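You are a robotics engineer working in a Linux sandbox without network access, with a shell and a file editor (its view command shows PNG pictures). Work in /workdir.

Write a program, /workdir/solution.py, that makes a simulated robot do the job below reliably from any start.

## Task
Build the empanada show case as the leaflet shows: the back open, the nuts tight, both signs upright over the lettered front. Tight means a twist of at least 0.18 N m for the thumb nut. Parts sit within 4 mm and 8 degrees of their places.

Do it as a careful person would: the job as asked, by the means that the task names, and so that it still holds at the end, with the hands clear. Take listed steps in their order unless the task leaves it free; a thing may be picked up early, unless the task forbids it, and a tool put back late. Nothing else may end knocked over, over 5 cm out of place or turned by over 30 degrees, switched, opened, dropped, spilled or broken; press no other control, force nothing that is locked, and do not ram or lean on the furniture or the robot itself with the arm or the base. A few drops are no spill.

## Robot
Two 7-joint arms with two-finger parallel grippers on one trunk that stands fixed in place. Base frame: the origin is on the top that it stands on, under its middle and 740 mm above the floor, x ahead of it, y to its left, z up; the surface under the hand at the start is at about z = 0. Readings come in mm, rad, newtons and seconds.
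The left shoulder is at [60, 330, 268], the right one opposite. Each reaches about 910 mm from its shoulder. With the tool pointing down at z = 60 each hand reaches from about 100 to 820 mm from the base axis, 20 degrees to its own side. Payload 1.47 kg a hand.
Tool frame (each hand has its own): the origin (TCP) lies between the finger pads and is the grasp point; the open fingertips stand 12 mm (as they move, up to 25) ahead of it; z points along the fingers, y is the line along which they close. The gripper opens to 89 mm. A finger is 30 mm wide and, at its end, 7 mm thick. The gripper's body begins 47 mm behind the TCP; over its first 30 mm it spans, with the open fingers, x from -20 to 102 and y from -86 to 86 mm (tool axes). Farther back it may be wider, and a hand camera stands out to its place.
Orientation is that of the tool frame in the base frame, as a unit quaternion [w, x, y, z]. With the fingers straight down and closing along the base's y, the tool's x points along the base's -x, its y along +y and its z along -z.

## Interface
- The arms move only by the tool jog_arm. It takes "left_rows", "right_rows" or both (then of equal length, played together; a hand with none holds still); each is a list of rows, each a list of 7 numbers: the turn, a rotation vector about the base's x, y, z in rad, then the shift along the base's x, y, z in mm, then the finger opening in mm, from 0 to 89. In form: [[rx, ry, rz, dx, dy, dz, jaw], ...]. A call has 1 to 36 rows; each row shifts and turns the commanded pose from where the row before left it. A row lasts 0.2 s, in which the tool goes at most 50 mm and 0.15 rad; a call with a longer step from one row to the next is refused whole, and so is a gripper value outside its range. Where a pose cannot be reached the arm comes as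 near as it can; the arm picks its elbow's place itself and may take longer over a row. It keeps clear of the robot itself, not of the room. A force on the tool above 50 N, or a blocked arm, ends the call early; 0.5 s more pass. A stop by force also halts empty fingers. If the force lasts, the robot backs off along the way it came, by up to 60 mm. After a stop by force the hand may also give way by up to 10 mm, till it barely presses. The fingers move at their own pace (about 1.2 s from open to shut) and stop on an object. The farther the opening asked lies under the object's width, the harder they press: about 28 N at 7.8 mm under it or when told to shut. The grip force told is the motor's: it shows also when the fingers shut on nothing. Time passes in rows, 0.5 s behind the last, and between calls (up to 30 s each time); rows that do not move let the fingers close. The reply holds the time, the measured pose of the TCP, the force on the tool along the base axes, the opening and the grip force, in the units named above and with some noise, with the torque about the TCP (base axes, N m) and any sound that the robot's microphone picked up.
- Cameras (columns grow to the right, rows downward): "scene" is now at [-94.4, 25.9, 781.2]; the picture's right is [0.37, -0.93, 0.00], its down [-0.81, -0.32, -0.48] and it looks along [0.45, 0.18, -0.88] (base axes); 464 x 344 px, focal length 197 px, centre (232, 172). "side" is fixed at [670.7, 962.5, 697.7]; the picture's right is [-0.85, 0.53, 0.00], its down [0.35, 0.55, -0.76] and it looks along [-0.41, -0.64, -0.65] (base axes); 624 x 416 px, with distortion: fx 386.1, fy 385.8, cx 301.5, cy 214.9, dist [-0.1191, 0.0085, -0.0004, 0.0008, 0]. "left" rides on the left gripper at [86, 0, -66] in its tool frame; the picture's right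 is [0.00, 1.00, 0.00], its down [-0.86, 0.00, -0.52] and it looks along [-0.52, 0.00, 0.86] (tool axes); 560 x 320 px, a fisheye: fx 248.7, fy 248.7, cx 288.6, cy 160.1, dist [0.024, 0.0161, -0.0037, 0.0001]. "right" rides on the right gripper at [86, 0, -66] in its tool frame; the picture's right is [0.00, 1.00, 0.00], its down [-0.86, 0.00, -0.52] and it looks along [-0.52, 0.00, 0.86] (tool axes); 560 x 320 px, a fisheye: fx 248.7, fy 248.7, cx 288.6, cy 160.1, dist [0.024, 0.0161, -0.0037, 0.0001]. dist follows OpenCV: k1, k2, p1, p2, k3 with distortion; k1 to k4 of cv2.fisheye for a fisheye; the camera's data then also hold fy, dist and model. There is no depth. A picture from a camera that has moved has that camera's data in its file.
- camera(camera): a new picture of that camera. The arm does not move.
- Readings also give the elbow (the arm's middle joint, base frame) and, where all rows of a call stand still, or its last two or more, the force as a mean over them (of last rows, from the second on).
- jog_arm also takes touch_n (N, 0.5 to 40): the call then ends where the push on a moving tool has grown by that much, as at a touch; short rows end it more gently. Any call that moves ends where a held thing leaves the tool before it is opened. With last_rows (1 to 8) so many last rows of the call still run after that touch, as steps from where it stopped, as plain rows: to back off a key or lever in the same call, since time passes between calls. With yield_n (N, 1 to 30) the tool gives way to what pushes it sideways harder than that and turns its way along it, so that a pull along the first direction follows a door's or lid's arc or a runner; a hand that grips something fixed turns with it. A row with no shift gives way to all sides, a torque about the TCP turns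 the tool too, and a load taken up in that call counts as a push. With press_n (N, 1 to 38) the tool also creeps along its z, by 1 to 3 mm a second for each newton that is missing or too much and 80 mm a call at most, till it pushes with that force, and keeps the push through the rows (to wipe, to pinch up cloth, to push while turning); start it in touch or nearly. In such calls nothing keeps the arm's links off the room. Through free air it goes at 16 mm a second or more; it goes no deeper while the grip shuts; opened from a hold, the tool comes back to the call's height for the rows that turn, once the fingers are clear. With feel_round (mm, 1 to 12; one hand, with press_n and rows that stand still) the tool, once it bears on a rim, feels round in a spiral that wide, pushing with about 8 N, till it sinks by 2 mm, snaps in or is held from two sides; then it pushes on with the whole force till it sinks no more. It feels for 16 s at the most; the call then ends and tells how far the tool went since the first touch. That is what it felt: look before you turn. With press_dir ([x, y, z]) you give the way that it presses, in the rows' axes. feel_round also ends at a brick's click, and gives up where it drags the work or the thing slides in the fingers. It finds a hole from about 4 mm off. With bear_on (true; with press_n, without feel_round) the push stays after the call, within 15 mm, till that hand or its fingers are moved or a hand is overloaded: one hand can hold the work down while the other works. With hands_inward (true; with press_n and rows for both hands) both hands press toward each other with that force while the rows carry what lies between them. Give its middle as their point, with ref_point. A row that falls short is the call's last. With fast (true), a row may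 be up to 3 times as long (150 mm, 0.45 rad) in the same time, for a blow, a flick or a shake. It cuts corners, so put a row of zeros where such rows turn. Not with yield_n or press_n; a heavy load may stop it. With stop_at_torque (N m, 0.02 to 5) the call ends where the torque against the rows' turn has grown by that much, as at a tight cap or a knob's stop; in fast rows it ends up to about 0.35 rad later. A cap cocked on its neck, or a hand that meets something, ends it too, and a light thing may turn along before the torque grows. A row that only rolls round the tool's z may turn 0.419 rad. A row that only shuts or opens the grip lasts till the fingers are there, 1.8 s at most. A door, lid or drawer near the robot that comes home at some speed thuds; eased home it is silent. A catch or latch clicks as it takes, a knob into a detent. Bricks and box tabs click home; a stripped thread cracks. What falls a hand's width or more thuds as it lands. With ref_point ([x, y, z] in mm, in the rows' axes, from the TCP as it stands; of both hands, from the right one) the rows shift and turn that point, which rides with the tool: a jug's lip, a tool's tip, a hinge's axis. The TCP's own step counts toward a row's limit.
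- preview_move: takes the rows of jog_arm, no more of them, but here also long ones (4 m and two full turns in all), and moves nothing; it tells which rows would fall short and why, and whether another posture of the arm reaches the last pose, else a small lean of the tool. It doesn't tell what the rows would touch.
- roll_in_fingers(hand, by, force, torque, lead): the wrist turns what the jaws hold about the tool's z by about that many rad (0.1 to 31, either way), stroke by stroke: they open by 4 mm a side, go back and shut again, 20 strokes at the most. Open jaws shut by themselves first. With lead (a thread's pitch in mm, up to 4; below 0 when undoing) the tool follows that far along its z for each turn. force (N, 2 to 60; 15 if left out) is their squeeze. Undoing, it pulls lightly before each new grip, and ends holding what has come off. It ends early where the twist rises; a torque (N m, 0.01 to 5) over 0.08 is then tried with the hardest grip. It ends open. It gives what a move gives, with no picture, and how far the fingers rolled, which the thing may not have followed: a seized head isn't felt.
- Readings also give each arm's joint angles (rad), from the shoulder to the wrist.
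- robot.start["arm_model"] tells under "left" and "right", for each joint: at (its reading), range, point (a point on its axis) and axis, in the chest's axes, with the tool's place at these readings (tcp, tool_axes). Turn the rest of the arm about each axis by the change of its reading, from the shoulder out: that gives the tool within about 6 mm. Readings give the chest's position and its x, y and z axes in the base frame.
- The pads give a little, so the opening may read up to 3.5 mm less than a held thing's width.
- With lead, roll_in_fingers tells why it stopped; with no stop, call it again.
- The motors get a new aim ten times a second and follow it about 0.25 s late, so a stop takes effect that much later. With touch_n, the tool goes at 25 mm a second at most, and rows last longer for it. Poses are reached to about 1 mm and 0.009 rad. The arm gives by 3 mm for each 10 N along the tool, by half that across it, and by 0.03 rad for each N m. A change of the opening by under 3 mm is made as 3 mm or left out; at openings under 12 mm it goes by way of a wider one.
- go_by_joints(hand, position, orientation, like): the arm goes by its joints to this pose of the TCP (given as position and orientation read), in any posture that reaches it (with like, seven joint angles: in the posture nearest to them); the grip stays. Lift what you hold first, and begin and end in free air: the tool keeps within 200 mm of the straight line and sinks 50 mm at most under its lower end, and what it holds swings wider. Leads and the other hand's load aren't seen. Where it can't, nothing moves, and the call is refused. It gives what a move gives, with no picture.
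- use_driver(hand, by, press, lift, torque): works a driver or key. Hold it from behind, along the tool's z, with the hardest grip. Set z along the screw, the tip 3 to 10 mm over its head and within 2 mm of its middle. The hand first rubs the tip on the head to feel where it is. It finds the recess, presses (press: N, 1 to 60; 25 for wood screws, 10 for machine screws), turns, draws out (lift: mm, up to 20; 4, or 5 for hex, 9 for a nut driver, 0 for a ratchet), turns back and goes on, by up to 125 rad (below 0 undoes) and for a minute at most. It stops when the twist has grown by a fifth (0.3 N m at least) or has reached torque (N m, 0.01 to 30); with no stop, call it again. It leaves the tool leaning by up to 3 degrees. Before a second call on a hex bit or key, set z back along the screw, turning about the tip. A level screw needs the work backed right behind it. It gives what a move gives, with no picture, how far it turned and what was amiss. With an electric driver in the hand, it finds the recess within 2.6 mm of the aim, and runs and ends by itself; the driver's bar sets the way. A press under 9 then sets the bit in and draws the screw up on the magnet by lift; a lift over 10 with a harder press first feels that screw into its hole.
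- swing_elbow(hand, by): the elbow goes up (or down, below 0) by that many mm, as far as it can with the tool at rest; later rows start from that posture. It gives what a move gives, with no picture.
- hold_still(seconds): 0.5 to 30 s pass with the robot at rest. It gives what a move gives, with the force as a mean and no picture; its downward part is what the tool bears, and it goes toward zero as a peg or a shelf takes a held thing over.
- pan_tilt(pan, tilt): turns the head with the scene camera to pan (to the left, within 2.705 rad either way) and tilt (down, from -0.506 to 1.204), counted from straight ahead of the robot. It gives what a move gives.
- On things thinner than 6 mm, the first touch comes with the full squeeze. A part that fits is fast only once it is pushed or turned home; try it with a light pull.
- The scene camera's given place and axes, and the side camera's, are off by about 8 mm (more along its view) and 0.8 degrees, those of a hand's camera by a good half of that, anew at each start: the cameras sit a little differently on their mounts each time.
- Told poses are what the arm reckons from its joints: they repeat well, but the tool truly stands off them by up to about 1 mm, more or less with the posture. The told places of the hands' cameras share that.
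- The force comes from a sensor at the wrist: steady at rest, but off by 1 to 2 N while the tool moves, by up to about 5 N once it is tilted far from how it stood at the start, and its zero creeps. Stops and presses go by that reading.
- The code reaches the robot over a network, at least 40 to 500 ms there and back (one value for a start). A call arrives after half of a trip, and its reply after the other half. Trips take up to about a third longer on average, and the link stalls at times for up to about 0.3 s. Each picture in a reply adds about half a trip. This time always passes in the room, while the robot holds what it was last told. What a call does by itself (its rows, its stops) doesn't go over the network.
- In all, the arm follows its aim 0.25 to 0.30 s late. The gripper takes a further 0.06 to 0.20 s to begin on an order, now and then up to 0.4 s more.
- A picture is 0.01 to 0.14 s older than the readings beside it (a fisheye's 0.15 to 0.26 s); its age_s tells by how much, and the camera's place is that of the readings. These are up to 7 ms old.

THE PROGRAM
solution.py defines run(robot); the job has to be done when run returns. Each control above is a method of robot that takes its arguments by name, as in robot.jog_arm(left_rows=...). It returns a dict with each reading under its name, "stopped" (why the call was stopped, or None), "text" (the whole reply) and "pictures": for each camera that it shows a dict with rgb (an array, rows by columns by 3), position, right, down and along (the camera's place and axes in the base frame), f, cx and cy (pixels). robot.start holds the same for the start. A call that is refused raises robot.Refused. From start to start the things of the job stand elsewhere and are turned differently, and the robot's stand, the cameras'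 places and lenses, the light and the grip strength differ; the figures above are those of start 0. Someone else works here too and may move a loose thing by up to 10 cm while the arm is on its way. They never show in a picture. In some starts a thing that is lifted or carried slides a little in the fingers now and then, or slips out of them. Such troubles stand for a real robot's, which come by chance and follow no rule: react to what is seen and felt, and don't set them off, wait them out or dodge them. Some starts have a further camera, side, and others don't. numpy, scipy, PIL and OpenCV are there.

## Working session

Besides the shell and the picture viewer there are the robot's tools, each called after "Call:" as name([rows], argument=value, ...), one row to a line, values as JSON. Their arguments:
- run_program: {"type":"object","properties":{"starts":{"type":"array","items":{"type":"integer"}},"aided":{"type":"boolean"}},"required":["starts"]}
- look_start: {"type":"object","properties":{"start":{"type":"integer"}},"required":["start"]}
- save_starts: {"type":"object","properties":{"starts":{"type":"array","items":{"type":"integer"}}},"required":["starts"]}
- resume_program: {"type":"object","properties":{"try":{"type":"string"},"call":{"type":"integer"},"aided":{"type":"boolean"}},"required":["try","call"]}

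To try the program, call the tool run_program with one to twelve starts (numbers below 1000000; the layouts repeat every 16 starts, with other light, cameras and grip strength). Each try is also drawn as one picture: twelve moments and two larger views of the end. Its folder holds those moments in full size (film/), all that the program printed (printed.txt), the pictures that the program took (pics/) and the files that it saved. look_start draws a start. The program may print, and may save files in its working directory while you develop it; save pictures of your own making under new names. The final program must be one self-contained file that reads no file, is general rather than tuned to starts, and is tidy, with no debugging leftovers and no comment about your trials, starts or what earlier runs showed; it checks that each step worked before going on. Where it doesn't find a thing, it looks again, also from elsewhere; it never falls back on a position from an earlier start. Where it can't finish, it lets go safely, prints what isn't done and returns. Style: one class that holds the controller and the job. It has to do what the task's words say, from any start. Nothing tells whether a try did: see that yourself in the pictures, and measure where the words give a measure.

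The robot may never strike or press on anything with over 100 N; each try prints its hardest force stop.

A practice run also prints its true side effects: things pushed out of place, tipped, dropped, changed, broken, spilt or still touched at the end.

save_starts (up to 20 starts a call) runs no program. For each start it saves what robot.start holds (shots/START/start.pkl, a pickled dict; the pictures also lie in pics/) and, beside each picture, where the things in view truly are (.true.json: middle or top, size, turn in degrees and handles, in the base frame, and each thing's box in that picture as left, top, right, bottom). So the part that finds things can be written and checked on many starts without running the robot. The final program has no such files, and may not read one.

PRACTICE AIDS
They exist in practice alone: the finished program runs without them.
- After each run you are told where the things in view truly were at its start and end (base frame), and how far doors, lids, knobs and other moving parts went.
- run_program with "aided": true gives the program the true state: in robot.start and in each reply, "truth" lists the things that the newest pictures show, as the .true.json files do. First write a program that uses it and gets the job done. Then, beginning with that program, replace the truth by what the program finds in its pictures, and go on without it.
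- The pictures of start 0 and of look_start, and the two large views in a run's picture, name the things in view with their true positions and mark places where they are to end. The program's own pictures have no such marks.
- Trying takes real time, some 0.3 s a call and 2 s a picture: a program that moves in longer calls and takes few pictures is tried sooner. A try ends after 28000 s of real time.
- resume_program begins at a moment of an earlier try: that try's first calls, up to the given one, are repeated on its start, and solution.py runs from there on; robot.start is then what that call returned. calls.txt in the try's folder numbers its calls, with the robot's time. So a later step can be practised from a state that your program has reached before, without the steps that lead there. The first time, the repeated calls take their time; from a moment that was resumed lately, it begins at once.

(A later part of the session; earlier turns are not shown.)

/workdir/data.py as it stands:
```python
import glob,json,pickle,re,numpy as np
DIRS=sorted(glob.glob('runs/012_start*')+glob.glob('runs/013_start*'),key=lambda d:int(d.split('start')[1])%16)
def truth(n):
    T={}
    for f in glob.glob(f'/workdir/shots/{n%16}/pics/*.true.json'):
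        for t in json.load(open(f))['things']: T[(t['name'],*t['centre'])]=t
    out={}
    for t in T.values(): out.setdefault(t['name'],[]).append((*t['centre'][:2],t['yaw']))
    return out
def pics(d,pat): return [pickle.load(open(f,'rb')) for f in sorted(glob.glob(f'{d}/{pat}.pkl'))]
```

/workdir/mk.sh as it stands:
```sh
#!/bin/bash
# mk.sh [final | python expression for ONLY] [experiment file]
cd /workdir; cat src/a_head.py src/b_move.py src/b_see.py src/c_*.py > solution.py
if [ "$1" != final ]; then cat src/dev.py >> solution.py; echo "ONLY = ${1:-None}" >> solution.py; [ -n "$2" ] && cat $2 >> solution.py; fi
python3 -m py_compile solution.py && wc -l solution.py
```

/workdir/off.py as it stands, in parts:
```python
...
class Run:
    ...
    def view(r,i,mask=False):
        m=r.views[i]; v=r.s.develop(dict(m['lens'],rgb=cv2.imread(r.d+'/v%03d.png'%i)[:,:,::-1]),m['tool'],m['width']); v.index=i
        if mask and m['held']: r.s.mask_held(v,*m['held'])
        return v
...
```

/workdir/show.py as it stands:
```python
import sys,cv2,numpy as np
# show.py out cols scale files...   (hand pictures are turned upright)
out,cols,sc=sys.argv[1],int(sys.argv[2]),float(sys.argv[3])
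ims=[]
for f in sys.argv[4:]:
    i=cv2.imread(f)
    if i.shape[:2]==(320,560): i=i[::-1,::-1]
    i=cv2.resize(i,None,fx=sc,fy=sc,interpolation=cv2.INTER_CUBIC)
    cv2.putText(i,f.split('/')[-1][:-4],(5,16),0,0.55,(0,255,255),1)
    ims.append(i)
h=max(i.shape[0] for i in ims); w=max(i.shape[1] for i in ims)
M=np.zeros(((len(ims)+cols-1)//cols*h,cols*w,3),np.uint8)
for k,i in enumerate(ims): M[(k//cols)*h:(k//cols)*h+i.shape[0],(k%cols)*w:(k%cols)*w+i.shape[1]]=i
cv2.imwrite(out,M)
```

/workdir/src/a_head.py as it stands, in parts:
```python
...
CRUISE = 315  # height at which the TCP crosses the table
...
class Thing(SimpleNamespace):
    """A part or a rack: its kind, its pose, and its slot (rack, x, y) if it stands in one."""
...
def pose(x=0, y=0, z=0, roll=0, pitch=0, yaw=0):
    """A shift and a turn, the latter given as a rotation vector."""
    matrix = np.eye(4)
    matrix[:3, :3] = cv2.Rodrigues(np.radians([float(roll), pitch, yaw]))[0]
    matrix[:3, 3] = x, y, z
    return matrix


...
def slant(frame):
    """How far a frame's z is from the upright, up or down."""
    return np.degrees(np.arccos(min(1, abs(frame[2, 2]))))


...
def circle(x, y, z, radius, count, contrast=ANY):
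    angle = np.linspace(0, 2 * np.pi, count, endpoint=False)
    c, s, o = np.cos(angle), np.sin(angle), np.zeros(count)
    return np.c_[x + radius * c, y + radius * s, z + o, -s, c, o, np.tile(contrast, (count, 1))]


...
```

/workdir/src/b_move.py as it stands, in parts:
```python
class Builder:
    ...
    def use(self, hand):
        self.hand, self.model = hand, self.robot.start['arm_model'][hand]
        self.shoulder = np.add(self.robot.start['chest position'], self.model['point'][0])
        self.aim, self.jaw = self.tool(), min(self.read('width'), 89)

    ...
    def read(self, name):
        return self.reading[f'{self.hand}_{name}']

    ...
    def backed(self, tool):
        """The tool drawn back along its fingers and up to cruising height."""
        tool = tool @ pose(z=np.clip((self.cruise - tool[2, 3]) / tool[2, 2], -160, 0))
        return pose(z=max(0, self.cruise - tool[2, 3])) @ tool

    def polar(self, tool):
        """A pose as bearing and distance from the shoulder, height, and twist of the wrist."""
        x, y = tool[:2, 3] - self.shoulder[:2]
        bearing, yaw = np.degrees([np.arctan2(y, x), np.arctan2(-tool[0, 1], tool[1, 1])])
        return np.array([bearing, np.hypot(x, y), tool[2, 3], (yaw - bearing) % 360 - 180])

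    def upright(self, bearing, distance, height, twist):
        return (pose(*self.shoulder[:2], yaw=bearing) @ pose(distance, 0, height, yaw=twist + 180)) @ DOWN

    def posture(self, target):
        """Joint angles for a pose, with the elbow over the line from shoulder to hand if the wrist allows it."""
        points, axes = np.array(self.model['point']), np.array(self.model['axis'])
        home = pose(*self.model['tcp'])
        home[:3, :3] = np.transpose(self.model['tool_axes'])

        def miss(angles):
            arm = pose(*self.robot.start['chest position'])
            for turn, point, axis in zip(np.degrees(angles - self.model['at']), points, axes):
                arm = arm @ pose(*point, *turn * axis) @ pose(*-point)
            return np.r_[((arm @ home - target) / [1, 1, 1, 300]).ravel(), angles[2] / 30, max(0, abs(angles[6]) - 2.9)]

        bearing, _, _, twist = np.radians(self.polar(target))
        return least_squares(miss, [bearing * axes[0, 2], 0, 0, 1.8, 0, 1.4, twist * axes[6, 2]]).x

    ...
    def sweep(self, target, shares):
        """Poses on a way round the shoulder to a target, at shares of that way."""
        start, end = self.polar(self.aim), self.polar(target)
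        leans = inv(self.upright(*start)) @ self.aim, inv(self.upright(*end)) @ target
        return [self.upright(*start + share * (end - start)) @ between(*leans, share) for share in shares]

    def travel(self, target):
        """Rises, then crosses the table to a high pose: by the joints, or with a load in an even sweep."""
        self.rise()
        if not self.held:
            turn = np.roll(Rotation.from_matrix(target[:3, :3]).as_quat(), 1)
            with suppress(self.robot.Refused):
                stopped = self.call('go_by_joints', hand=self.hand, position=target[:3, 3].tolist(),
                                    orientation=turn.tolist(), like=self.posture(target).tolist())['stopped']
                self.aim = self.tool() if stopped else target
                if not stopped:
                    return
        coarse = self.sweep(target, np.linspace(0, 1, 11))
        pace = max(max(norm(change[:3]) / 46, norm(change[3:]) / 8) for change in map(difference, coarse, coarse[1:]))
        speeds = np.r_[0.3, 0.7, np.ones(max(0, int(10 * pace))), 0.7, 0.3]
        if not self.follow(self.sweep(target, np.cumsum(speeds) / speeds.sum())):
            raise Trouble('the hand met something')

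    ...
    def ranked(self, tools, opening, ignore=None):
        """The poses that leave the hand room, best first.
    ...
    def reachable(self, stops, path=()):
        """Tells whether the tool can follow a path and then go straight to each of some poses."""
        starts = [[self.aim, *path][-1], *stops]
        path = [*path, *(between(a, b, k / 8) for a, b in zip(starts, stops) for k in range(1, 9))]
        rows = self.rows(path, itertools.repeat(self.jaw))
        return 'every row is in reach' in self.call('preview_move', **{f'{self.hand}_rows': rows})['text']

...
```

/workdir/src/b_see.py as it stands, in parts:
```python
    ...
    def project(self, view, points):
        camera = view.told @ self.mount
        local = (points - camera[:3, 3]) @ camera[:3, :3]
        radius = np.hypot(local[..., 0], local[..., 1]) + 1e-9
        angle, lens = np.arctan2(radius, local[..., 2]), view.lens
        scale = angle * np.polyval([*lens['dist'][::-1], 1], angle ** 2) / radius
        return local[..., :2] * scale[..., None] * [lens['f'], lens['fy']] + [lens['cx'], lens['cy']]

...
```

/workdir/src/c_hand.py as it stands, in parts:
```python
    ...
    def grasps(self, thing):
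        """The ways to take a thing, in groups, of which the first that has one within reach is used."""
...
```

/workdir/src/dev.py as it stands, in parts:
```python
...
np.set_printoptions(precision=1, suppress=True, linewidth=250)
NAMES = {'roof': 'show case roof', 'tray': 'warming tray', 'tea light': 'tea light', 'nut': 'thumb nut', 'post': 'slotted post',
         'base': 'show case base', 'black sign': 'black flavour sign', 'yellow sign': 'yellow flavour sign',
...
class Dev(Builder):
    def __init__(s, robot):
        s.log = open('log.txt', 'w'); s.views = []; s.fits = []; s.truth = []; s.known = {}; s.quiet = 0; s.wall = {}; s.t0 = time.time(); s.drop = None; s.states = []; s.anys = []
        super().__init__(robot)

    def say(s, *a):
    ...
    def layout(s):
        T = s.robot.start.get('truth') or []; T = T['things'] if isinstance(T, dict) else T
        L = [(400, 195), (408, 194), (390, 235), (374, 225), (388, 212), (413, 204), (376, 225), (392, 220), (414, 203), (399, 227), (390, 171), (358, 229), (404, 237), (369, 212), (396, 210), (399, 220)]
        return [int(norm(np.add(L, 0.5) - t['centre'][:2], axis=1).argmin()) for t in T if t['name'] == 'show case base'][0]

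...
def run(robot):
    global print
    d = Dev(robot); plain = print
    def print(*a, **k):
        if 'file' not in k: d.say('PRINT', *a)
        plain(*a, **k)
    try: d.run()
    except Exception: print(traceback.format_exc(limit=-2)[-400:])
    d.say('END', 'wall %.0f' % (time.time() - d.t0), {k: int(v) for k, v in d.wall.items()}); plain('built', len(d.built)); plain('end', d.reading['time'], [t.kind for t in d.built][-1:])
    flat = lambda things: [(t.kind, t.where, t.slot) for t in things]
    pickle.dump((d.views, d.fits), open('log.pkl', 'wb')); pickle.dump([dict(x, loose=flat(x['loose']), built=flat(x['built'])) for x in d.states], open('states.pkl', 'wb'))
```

```bash
cd /workdir && python3 - <<'E'
from off import *
r=Run('030_start70'); ims=[]
def crop(r,i,p,size=70,sc=4,items=()):
    v=r.view(i); u=r.s.project(v,np.array([p],float))[0]
    im=cv2.getRectSubPix(np.clip(v.rgb*1.4,0,255).astype(np.uint8),(size,size),tuple(map(float,u)))
    im=cv2.resize(im,None,fx=sc,fy=sc,interpolation=cv2.INTER_CUBIC)
    for pts,c in items:
        for q in (r.s.project(v,pts)-u)*sc+size*sc/2-.5: cv2.circle(im,(int(round(q[0])),int(round(q[1]))),1,c,-1)
    im=im[::-1,::-1].copy(); cv2.putText(im,'%s v%d'%(r.d[-2:],i),(4,14),0,.5,(0,255,255),1); return im
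C=lambda p,z,rad,n=40: circle(p[0],p[1],z,rad,n)[:,:3]
p=(331,1.2); ims.append(crop(r,138,(*p,8),80,5,[(C(p,9,13),(255,0,0)),(C(p,0,13),(0,255,0)),(C(p,13,6.5,20),(0,255,255)),(C(p,9,6.5,20),(255,0,255))]))
ims.append(crop(r,138,(*p,8),80,5))
f=[f for f in r.fits if f['kind']=='nut' and len(f['views'])==1][1]; p=f['where'][:2,3]
ims.append(crop(r,94,(*p,8),80,5,[(C(p,13,13),(255,0,0)),(C(p,4,13),(0,255,0)),(C(p,0,13),(0,0,255))]))
ims.append(crop(r,94,(*p,8),80,5))
r=Run('030_start66') if 0 else None
im=np.hstack(ims); cv2.imwrite('v/a.png',im[:,:,::-1])
E
python3 show.py v/b.png 4 0.8 runs/030_start66/v0{20,21,22,23,24,25,26,27}.png
```

```text
(no output)
```

View /workdir/v/a.png

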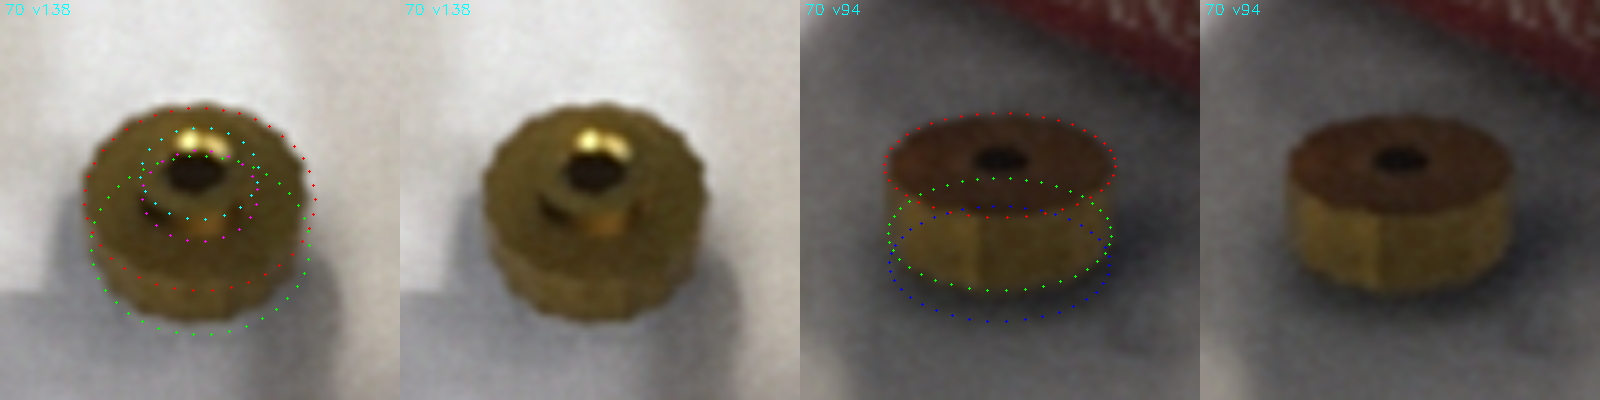

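View /workdir/v/b.png

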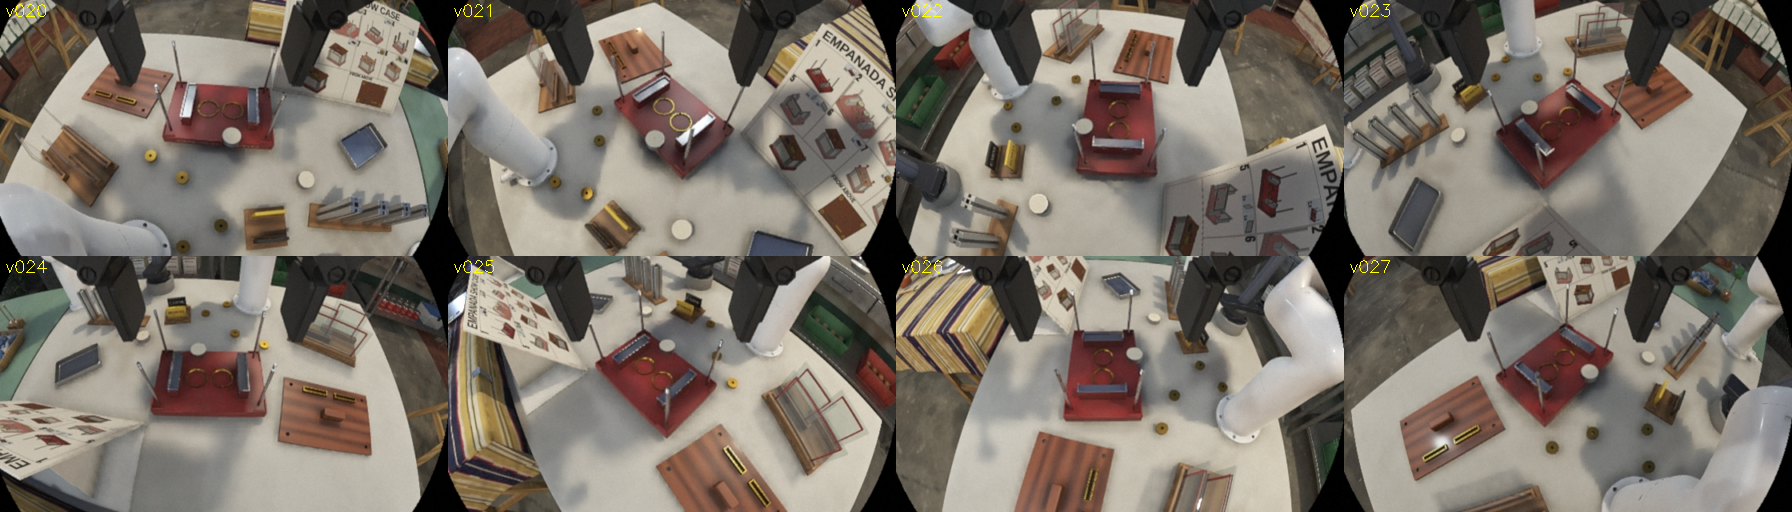

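```bash
cd /workdir && for r in 014_start0 018_start49 018_start51 018_start61 028_start43 028_start51; do echo "-- $r"; ./lg runs/$r/log.txt | grep -B5 -m1 "PRINT tray" | cut -c1-190 | tail -5;  ./lg runs/$r/log.txt | sed -n '/PRINT tray/,/===== post/p' | grep -E "fit#[0-9]* tray.*truth|PRINT|TILTED" | cut -c1-150 | head -4; done
```

```text
-- 014_start0
 178.5 1 [388.9 -110.4 59.9] tw-59 w 88.8 F [0.1 -0.1 0. ] T [0.0,0.01,0.0] 
 180.9 9 t5 [389. -110.5 17.7] tw-59 w 88.8 F [-0.2 -0.1 -0.2] T [0.01,-0.02,0.01] 
 182.2 1 [389.5 -110.8 18.5] tw-59 w 84.8 F [0.4 -0.3 0.7] T [-0.14,0.05,0.03] 
 184.0 4 [389.3 -111.3 40. ] tw-59 w 76.0 F [-0.1 -0.3 -0.2] T [0.03,-0.02,0.0] stop 4: the held thing left the tool
 184.0 PRINT tray: the tray left the fingers
 184.0 PRINT tray: the tray left the fingers
 214.9 fit#85 tray v29 q0.73 [389.2 -111.5] d [0.9 -0.9 -0.2] vs truth [-0.8 -1.5] -0.2 z0 tilt 0
 241.0 fit#99 tray v30 q0.90 [390.5 -111. ] d [1. -1.1 -0.1] vs truth [0.5 -1. ] -0.3 z0 tilt 0
 244.3 fit#100 tray v31 q0.64 [388.4 -110.6] d [-0.4 2.1 0.4] vs truth [-1.6 -0.6] 0.1 z0 tilt 0
-- 018_start49
 184.8 1 [362.4 -122.9 17.6] tw145 w 84.8 F [-0.2 -0.1 0.8] T [-0.03,0.15,0.01]
 186.4 5 [362.4 -122.1 43.7] tw145 w 84.8 F [0.3 0.3 -1.7] T [-0.03,0.03,0.0]
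 188.4 7 [362.1 -122.3 314.2] tw145 w 84.8 F [0.3 0. -2.3] T [0.02,0.04,0.01]
 190.1 11 [414. 23.3 315.7] tw131 w 75.6 F [-0.3 -0.2 0. ] T [0.05,-0.06,0.0] heard: thud stop 6: the held thing left the tool
 190.1 PRINT tray: the tray left the fingers
 190.1 PRINT tray: the tray left the fingers
 255.3 fit#97 tray v30 q0.99 [400.8 -44.4] d [-1.1 -0.5 -0.1] vs truth [-0.2 -2.4] 0.3 z0 tilt 0
 258.8 fit#98 tray v31 q0.76 [401.2 -44.3] d [0.1 -0.4 -0.3] vs truth [0.2 -2.3] 0.0 z0 tilt 0
 285.2 fit#102 tray v34 q0.68 [407.5 191.4] d [1.7 -0.7 0.9] vs truth [-0.5 -0.6] 0.6 z53 tilt 0
-- 018_start51
 200.6 1 [395.5 -76.5 59.9] tw-36 w 88.7 F [0.4 0. -0.2] T [-0.01,0.06,0.0]
 203.4 9 t5 [395.5 -76.3 16.8] tw-36 w 88.7 F [0.5 -0.2 -0.2] T [0.03,0.08,-0.01]
 204.9 1 [395.4 -76.3 16.9] tw-36 w 84.7 F [0.4 -0.3 0.1] T [-0.04,0.09,0.02]
 207.3 5 [395.2 -76.2 43.7] tw-36 w 76.0 F [0.2 0.1 -0.5] T [-0.01,0.03,-0.01] stop 5: the held thing left the tool
 207.3 PRINT tray: the tray left the fingers
 207.3 PRINT tray: the tray left the fingers
 283.4 fit#97 tray v30 q0.99 [395.7 -77.6] d [-0.8 -0. -0.6] vs truth [0.7 -0.6] -0.6 z0 tilt 0
 287.7 fit#98 tray v31 q0.89 [396.7 -77.6] d [-0. -1. 0.4] vs truth [1.7 -0.6] -0.2 z0 tilt 0
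 320.7 fit#102 tray v34 q0.53 [374.6 226.3] d [-0.8 0.3 -0.6] vs truth [-0.4 0.3] -0.1 z53 tilt 0
-- 018_start61
 172.5 9 t5 [369.5 -134.2 17.6] tw-41 w 88.7 F [-0.5 0.3 0.1] T [-0.03,-0.08,0.0]
 174.0 1 [369.5 -134.4 18. ] tw-41 w 84.7 F [-0.6 0.1 0.2] T [-0.03,-0.09,-0.01]
 175.6 5 [369.6 -133.9 43.5] tw-41 w 84.7 F [-0.6 0.5 -1.1] T [-0.06,-0.1,-0.01]
 177.8 7 [369.8 -134. 316.4] tw-41 w 75.7 F [-0.4 0.3 -0.1] T [-0.03,-0.06,0.0] heard: thud stop 7: the held thing left the tool
 177.8 PRINT tray: the tray left the fingers
 177.8 PRINT tray: the tray left the fingers
 239.7 fit#97 tray v30 q1.00 [371.6 -137.2] d [-0.4 -0.1 -0.1] vs truth [0.6 -0.2] -0.1 z0 tilt 0
 243.2 fit#98 tray v31 q0.90 [371.4 -135.9] d [1.3 0.4 0.1] vs truth [0.4 1.1] -0.1 z0 tilt 0
 272.0 fit#102 tray v34 q0.75 [370.9 210.9] d [1.1 1. 0.5] vs truth [0.9 -0.1] 0.7 z53 tilt 0
-- 028_start43
 188.3 1 [342.5 -80.5 60.6] tw-47 w 88.5 F [0.4 0. 0.2] T [-0.01,0.07,0.0]
 190.9 9 t5 [342.5 -80.9 17.1] tw-47 w 88.5 F [0.5 0.2 0.3] T [-0.03,0.06,0.01]
 192.5 1 [342.6 -80.9 17.5] tw-47 w 84.6 F [0.4 0.5 0.7] T [-0.12,0.15,-0.02]
 194.2 5 [342.6 -81.2 43. ] tw-47 w 75.7 F [0.6 0.1 -0.1] T [-0.01,0.1,-0.01] stop 5: the held thing left the tool
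 194.2 PRINT tray: the tray left the fingers
 194.2 PRINT tray: the tray left the fingers
 260.7 fit#111 tray v30 q1.00 [341.6 -81.1] d [-0.5 0.2 -0.3] vs truth [-0.4 0.9] -0.2 z0 tilt 0
 264.5 fit#112 tray v31 q0.97 [342.2 -82.4] d [-1.1 -0.9 0.1] vs truth [0.2 -0.4] -0.1 z0 tilt 0
 293.9 fit#116 tray v34 q0.78 [357.6 233.4] d [-2.9 0.6 0.1] vs truth [-0.4 3.4] -0.2 z53 tilt 0
-- 028_start51
 209.3 9 t5 [394.7 -76.5 17.7] tw-35 w 88.7 F [0.4 -0.2 -0.1] T [0.02,0.07,0.0]
 210.9 1 [394.7 -76.5 17.8] tw-35 w 84.7 F [0.1 -0.1 0.4] T [0.03,0.05,0.04]
 212.8 5 [393.8 -76.2 43.1] tw-35 w 84.7 F [0.2 0. -1.4] T [0.0,0.03,-0.01]
 214.7 7 [394.2 -75.9 227.1] tw-35 w 75.6 F [0.3 0.3 -0.2] T [-0.04,0.04,-0.02] stop 5: the held thing left the tool
 214.7 PRINT tray: the tray left the fingers
 214.7 PRINT tray: the tray left the fingers
 288.6 fit#111 tray v30 q0.99 [397.9 -79.3] d [-0.9 -0.1 -0.3] vs truth [-0.1 -1.3] -0.7 z0 tilt 0
 293.0 fit#112 tray v31 q0.87 [399.1 -78.9] d [0.3 -1.2 0.4] vs truth [1.1 -0.9] -0.3 z0 tilt 0
 324.2 fit#116 tray v34 q0.52 [374.8 226.6] d [-1.1 0.5 -0.5] vs truth [-0.2 1.6] 0.2 z53 tilt 0
```

```bash
cd /workdir && cat runs/030_start66/pics/$(ls runs/030_start66/pics | grep left.json | sed -n 3p); echo; cat ds.py | head -40; cat t2.py | head -40
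```

```text
{"position": [299.3, 330.2, 452.0], "right": [-1.0, -0.004, -0.0011], "down": [-0.0041, 0.946, 0.3241], "along": [-0.0003, 0.3241, -0.946], "f": 248.7, "cx": 288.6, "cy": 160.1, "fy": 248.7, "dist": [0.024, 0.0161, -0.0037, 0.0001], "model": "fisheye", "age_s": 0.161}
from off import *
import re
KN={'show case roof':'roof','warming tray':'tray','tea light':'tea light','thumb nut':'nut','slotted post':'post','show case base':'base','black flavour sign':'black sign','yellow flavour sign':'yellow sign','long pane':'long pane','short pane':'short pane'}
def sets():
    for d in ('48','36','38','56','58','21','25','63','29'):
        for l in open('runs/029_start%s/log.txt'%d):
            if 'PICS' in l: yield '029_start'+d,l.split()[2],int(l.split()[3])
def load(d,tag,n):
    r=Run(d); s=r.s; views=[r.view(i) for i in range(n,n+7)]
    truth={(t['name'],tuple(t['centre'])):t for i in range(n,n+7) for t in r.views[i]['truth'] if t['name'] in KN}
    truth=[SimpleNamespace(kind=KN[t['name']],c=np.array(t['centre']),tilt=t['tilt'],yaw=t['yaw'],z=t['foot_top_z']) for t in truth.values()]
    b=[t for t in truth if t.kind=='base'][0]; s.case=pose(*b.c[:2],yaw=b.yaw); s.case=s.case@pose(yaw=180*(s.case[:2,1]@s.case[:2,3]<0))
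    if tag.startswith('pane'):
        s.built=[Thing('tray',pose(z=LEDGE))]+[Thing('post',pose(x,y,DECK)) for x,y in RODS]
    s.track_case(views)
    return r,s,views,truth
from ds import *
stock=pickle.load(open('stock.pkl','rb'))
kinds=sys.argv[1].split(','); ims=[]
for d,tag,n in sets():
    if tag not in sys.argv[2].split(','): continue
    r,s,views,truth=load(d,tag,n)
    s.loose=[Thing(k,w) for k,w in stock[d,tag]]
    s.loose=[t for t in s.loose if t.kind in RACKS or t.kind=='nut' or any(norm(u.c[:2]-t.where[:2,3])<6 for u in truth if u.kind==t.kind)]
    for kind in kinds:
        T=[u for u in truth if u.kind==kind and not any(t.kind==kind and norm(u.c[:2]-t.where[:2,3])<6 for t in s.loose)]
        for u in T:
            t0=time.time(); c0=u.c[:2]+[30,-40]; F=s.rummage(kind,views,(c0-170,c0+170),5); t1=time.time()
            print(d[9:],tag,kind,u.c.astype(int),'tilt',u.tilt,'%.0fs'%(t1-t0),end=': '); best=None
            for sc,w0 in F:
                w,q=s.fit_fallen(kind,w0,views); e0,e=(min(norm(x.c-middle(kind,y)[:3,3]) for x in T) for y in (w0,w))
                print('%.2f/%.2f'%(sc,q),'*' if norm(u.c-middle(kind,w)[:3,3])<25 else '',('[%.0f>%.0f s%.0f]'%(e0,e,slant(w)) if e<25 else '-'),end='; ')
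                ee=norm(u.c-middle(kind,w)[:3,3])
                if best is None or (ee<25,q)>best[0]: best=((ee<25,q),w)
            print('%.0fs'%(time.time()-t1),flush=True)
            s.loose.append(Thing(kind,best[1])) if best and best[0][0] else 0
            if best:
                w=best[1]; v=max(views,key=lambda v:len(s.probe(v,kind,w,2).points)-norm(v.told[:3,3]-w[:3,3])/100)
                im=draw(s,v,[(kind,w)],3,300); cv2.putText(im,'%s %s %.2f'%(d[9:],kind,best[0][1]),(4,14),0,.5,(0,255,255),1); ims.append(im)
save('v/%s.png'%sys.argv[3],ims,6)
```

```bash
cd /workdir && awk '$1>=185 && $1<=212' runs/029_start3/log.txt | grep -v fit | cut -c1-130; awk '$1>=205 && $1<=228' runs/030_start67/log.txt | cut -c1-100 | head -4; grep -c "prev" runs/030_start67/log.txt; grep prev runs/030_start67/log.txt | sed -E 's/.*short by ([0-9.]*) mm.*/\1/' | head -60 | tr '\n' ' '; grep prev runs/030_start67/log.txt | sed -E 's/.*\(row [0-9]*: ([^;]*);.*/\1/' | sort | uniq -c; diff bak/029/src/b_move.py src/b_move.py | head -90
```

```text
 185.2    jog_ 8  [147.  -17.8 315. ]  tw-44 j3 0.36 w 46.1 F [0.3 0.1 0.5] T [-0.08, 0.02, 0.02]
 192.7    go_b   [298.6 361.5 315.1]  tw8 j3 -0.01 w 46.1 F [ 0.4 -0.5  0. ] T [0.09, 0.08, -0.04]
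 192.7  chose [165.1 325.3  31. ] slant 26 twist 18 room 4 berth 4 strain 21
 197.7    jog_ 8  [175.1 328.2  52.2]  tw16 j3 0.02 w 46.1 F [ 0.3 -0.3  0.2] T [0.06, 0.04, -0.02]
 200.8    jog_ 1  [175.  327.3  52.6]  tw16 j3 0.02 w 46.1 F [ 0.4 -0.2  0.5] T [0.06, 0.04, -0.02]
 204.2    jog_ 5 {'touch_n': 5} [164.2 324.7  30.5]  tw18 j3 -1.37 w 46.1 F [ 0.4 -0.5  0.5] T [0.1, 0.03, -0.04]
 205.9    jog_ 1  [164.  324.8  30.4]  tw18 j3 -1.37 w 25.9 F [ 0.2 -0.6  0.9] T [0.11, 0.03, -0.04]
 207.8    jog_ 4  [173.3 327.3  50.1]  tw16 j3 -1.28 w 25.9 F [ 0.4 -0.9  0.1] T [0.14, 0.04, -0.07]
 210.5    jog_ 8  [298.5 360.2 314.5]  tw8 j3 -0.91 w 25.9 F [ 0.5 -0.3 -0.1] T [0.06, 0.06, -0.04]
 205.1    jog_ 7  [355.1 -53.9 314.5]  tw-67 j3 -1.28 w 45.9 F [-0.2 -0.4 -0.7] T [-0.01, 0.02, -0.0
 205.1  take nut [157.7 322.    0. ] slant 0 
 225.5    go_b   [233.7 342.2 315.4]  tw11 j3 0.00 w 45.9 F [ 0.2  0.1 -0.3] T [-0.03, 0.04, 0.01]
 225.5    prev 24  [233.7 342.2 315.4]  tw11 j3 0.00 w 45.9 F [ 0.2  0.1 -0.3] T [-0.03, 0.04, 0.01]
361
32.0 6.0 23.0 3.0 16.0 11.0 35.0 20.0 29.0 26.0 25.0 32.0 26.0 37.0 39.0 32.0 37.0 12.0 16.0 33.0 37.0 3.0 6.0 32.0 16.0 5.0 5.0 5.0 5.0 8.0 13.0 5.0 16.0 6.0 12.0 12.0 6.0 9.0 9.0 11.0 11.0 9.0 8.0 21.0 30.0 11.0 28.0 12.0 33.0 24.0 17.0 9.0 11.0 33.0 38.0 14.0 29.0 29.0 38.0 18.0       1  465.2 END wall 1294 {'jog_arm': 145, 'go_by_joints': 162, 'hold_still': 22, 'camera': 51, 'preview_move': 433}
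    360 the arm would meet the robot's body
13a14,15
>         self.width, self.opening = 0, 89  # the width of what the fingers last took, and the opening that frees it
>         self.cruise = CRUISE
55,56c57,60
<             if self.held and not self.gripping(self.held.kind):
<                 raise Trouble(f'the {self.held.kind} left the fingers')
---
>             if self.held and not self.gripping():
>                 kind, self.held = self.held.kind, None
>                 self.loose.append(Thing(kind, pose(z=1) @ self.aim @ self.hold))
>                 raise Trouble(f'the {kind} left the fingers')
89,90c93,94
<     def gripping(self, kind):
<         return -2.5 < self.read('width') - GRASP[kind][1] < 2
---
>     def gripping(self):
>         return -2.5 < self.read('width') - self.width < 2
92,95c96,99
<     @staticmethod
<     def backed(tool):
<         """The tool drawn back along its fingers to cruising height."""
<         return tool @ pose(z=min(0, (CRUISE - tool[2, 3]) / tool[2, 2]))
---
>     def backed(self, tool):
>         """The tool drawn back along its fingers and up to cruising height."""
>         tool = tool @ pose(z=np.clip((self.cruise - tool[2, 3]) / tool[2, 2], -160, 0))
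>         return pose(z=max(0, self.cruise - tool[2, 3])) @ tool
124c128
<             if self.aim[2, 3] < CRUISE - 3:
---
>             if self.aim[2, 3] < self.cruise - 3:
155,156c159,160
<     def room(self, points, ignore=None):
<         """How far some points keep from the things."""
---
>     def gaps(self, points, ignore=None):
>         """How far each of some points keeps from the things."""
159c163
<         middle, gaps = points.mean(0), [99]
---
>         gaps = np.full(len(points), 99.0)
161c165
<             if norm(where[:2, 3] - middle[:2]) < 380:
---
>             if norm(np.clip(where[:3, 3], points.min(0), points.max(0)) - where[:3, 3]) < 250:
163,165c167,172
<                 gaps += [(abs(local - [x, y, top / 2]) - [half_x, half_y, top / 2]).max(1).min()
<                          for x, y, half_x, half_y, top in bulk(kind)]
<         return min(gaps)
---
>                 for x, y, half_x, half_y, top in bulk(kind):
>                     gaps = np.minimum(gaps, (abs(local - [x, y, top / 2]) - [half_x, half_y, top / 2]).max(1))
>         return gaps
> 
>     def room(self, points, ignore=None):
>         return self.gaps(points, ignore).min()
168c175
<         """About how far some points keep from the robot's shoulders and its mast."""
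---
>         """About how far each of some points keeps from the robot's shoulders and its mast."""
172,173c179,180
<         return min(np.max([norm(points[:, :2] - [x, y], axis=1) - radius, low - points[:, 2], points[:, 2] - high], 0).min()
<                    for x, y, radius, low, high in columns)
---
>         return np.min([np.max([norm(points[:, :2] - [x, y], axis=1) - radius, low - points[:, 2], points[:, 2] - high], 0)
>                        for x, y, radius, low, high in columns], 0)
186c193
<         Good ones are easy for the arm, upright, not tried yet, and have the camera away from the leaflet.
---
>         Good ones are easy for the arm, upright, not tried yet, and keep away from the leaflet behind the things.
189,191c196,201
<         for tool in sorted(tools, key=self.strain)[:160]:
<             way = [between(tool, self.backed(tool), share) for share in ((0, 1) if slant(tool) < 3 else (0, .2, .5, 1))]
<             room = min(at(tool, [115, 0, -47])[2], *(self.room(at(where, hand), ignore) for where in way[:-1]))
---
>         for tool in sorted((tool for tool in tools if tool[2, 2] < -0.47), key=self.strain)[:160]:
>             back, high = tool @ pose(z=-50), self.backed(tool)
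>             way = [tool] if slant(tool) < 3 else [tool, back, between(back, high, 0.35)]
>             points = np.vstack([at(where, hand) for where in way])
>             x, y, z = points.T
>             room = self.room(points, ignore) if z.min() > 0 else -9
193,194c203,204
<                 room = min(room, *(self.berth(at(where, hand)) for where in way[:-1]))
<                 rated.append((max(0, 20 - room) + 4 * max(0, 4 - room) + max(map(self.strain, way))
---
>                 room = min(room, self.berth(points).min())
>                 rated.append((max(0, 20 - room) + 4 * max(0, 4 - room) + max(map(self.strain, [*way, high]))
196c206
<                               + 12 * (slant(tool) > 8) + slant(tool) / 5 + 6 * max(0, tool[0, 0]) * ramp(tool[0, 3], 250, 350)
---
```

```bash
cd /workdir && python3 - <<'E'
p='src/b_move.py'; s=open(p).read()
s=s.replace('''    def posture(self, target):
        """Joint angles for a pose, with the elbow over the line from shoulder to hand if the wrist allows it."""''','''    def posture(self, target, elbow=0):
        """Joint angles for a pose, with the elbow swung out by an angle in rad if the wrist allows it."""''')
s=s.replace("angles[2] / 30, max(0","(angles[2] - elbow) / 30, max(0").replace("[bearing * axes[0, 2], 0, 0, 1.8","[bearing * axes[0, 2], 0, elbow, 1.8")
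s=s.replace("    def travel(self, target):","    def travel(self, target, elbow=0):").replace("like=self.posture(target).tolist()","like=self.posture(target, elbow).tolist()")
open(p,'w').write(s)
p='src/dev.py'; s=open(p).read()
s=s.replace("""        t0 = time.time()
        try: r = super().call""","""        t0 = time.time()
        if t0 - s.t0 > WALL: raise KeyboardInterrupt
        try: r = super().call""")
s=s.replace("    except Exception: print(traceback.format_exc(limit=-2)[-400:])","    except KeyboardInterrupt: print('WALL')\n    except Exception: print(traceback.format_exc(limit=-2)[-400:])")
s=s.replace("NAMES = {","WALL = 4500\nNAMES = {",1)
open(p,'w').write(s)
E
cat > x7.py <<'E'
WALL = 500
def job(s):
    T = s.robot.start['truth']; T = T['things'] if isinstance(T, dict) else T
    b = [t for t in T if t['name'] == 'show case base'][0]; s.case = pose(*b['centre'][:2], yaw=b['yaw'])
    print('shoulder', s.shoulder)
    s.use('right'); s.travel(s.upright(-65, 470, CRUISE + 85, 35)); s.use('left')
    n = s.layout(); xy = {3: (157.5, 322), 11: (62, 245), 0: (102, 246), 2: (135, 270), 4: (140, 380), 5: (150, 300), 6: (100, 420)}[n]
    nut = Thing('nut', pose(*xy)); s.loose = [nut]
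    def test(elbows):
        R = s.ranked(s.grasps(nut)[0], 46, nut)[:10]
        for e in elbows:
            s.travel(s.backed(R[0]), e)
            ok = [s.reachable([t, s.backed(t)], s.sweep(s.backed(t), np.linspace(0.2, 1, 5))) for t in R]
            print(xy, s.hand, e, 'j3 %.1f' % s.read('joint angles')[2], 'z%d' % s.read('elbow')[2], ''.join('.#'[k] for k in ok), 'sl %d tw %d' % (slant(R[0]), s.polar(R[0])[3]))
    test((0, -0.7, -1.3, 0.7, 1.3))
    s.travel(s.upright(65, 470, CRUISE + 85, -35)); s.use('right'); test((0,))
Dev.run = job
E
./mk.sh None x7.py
```

```text
1685 solution.py
```

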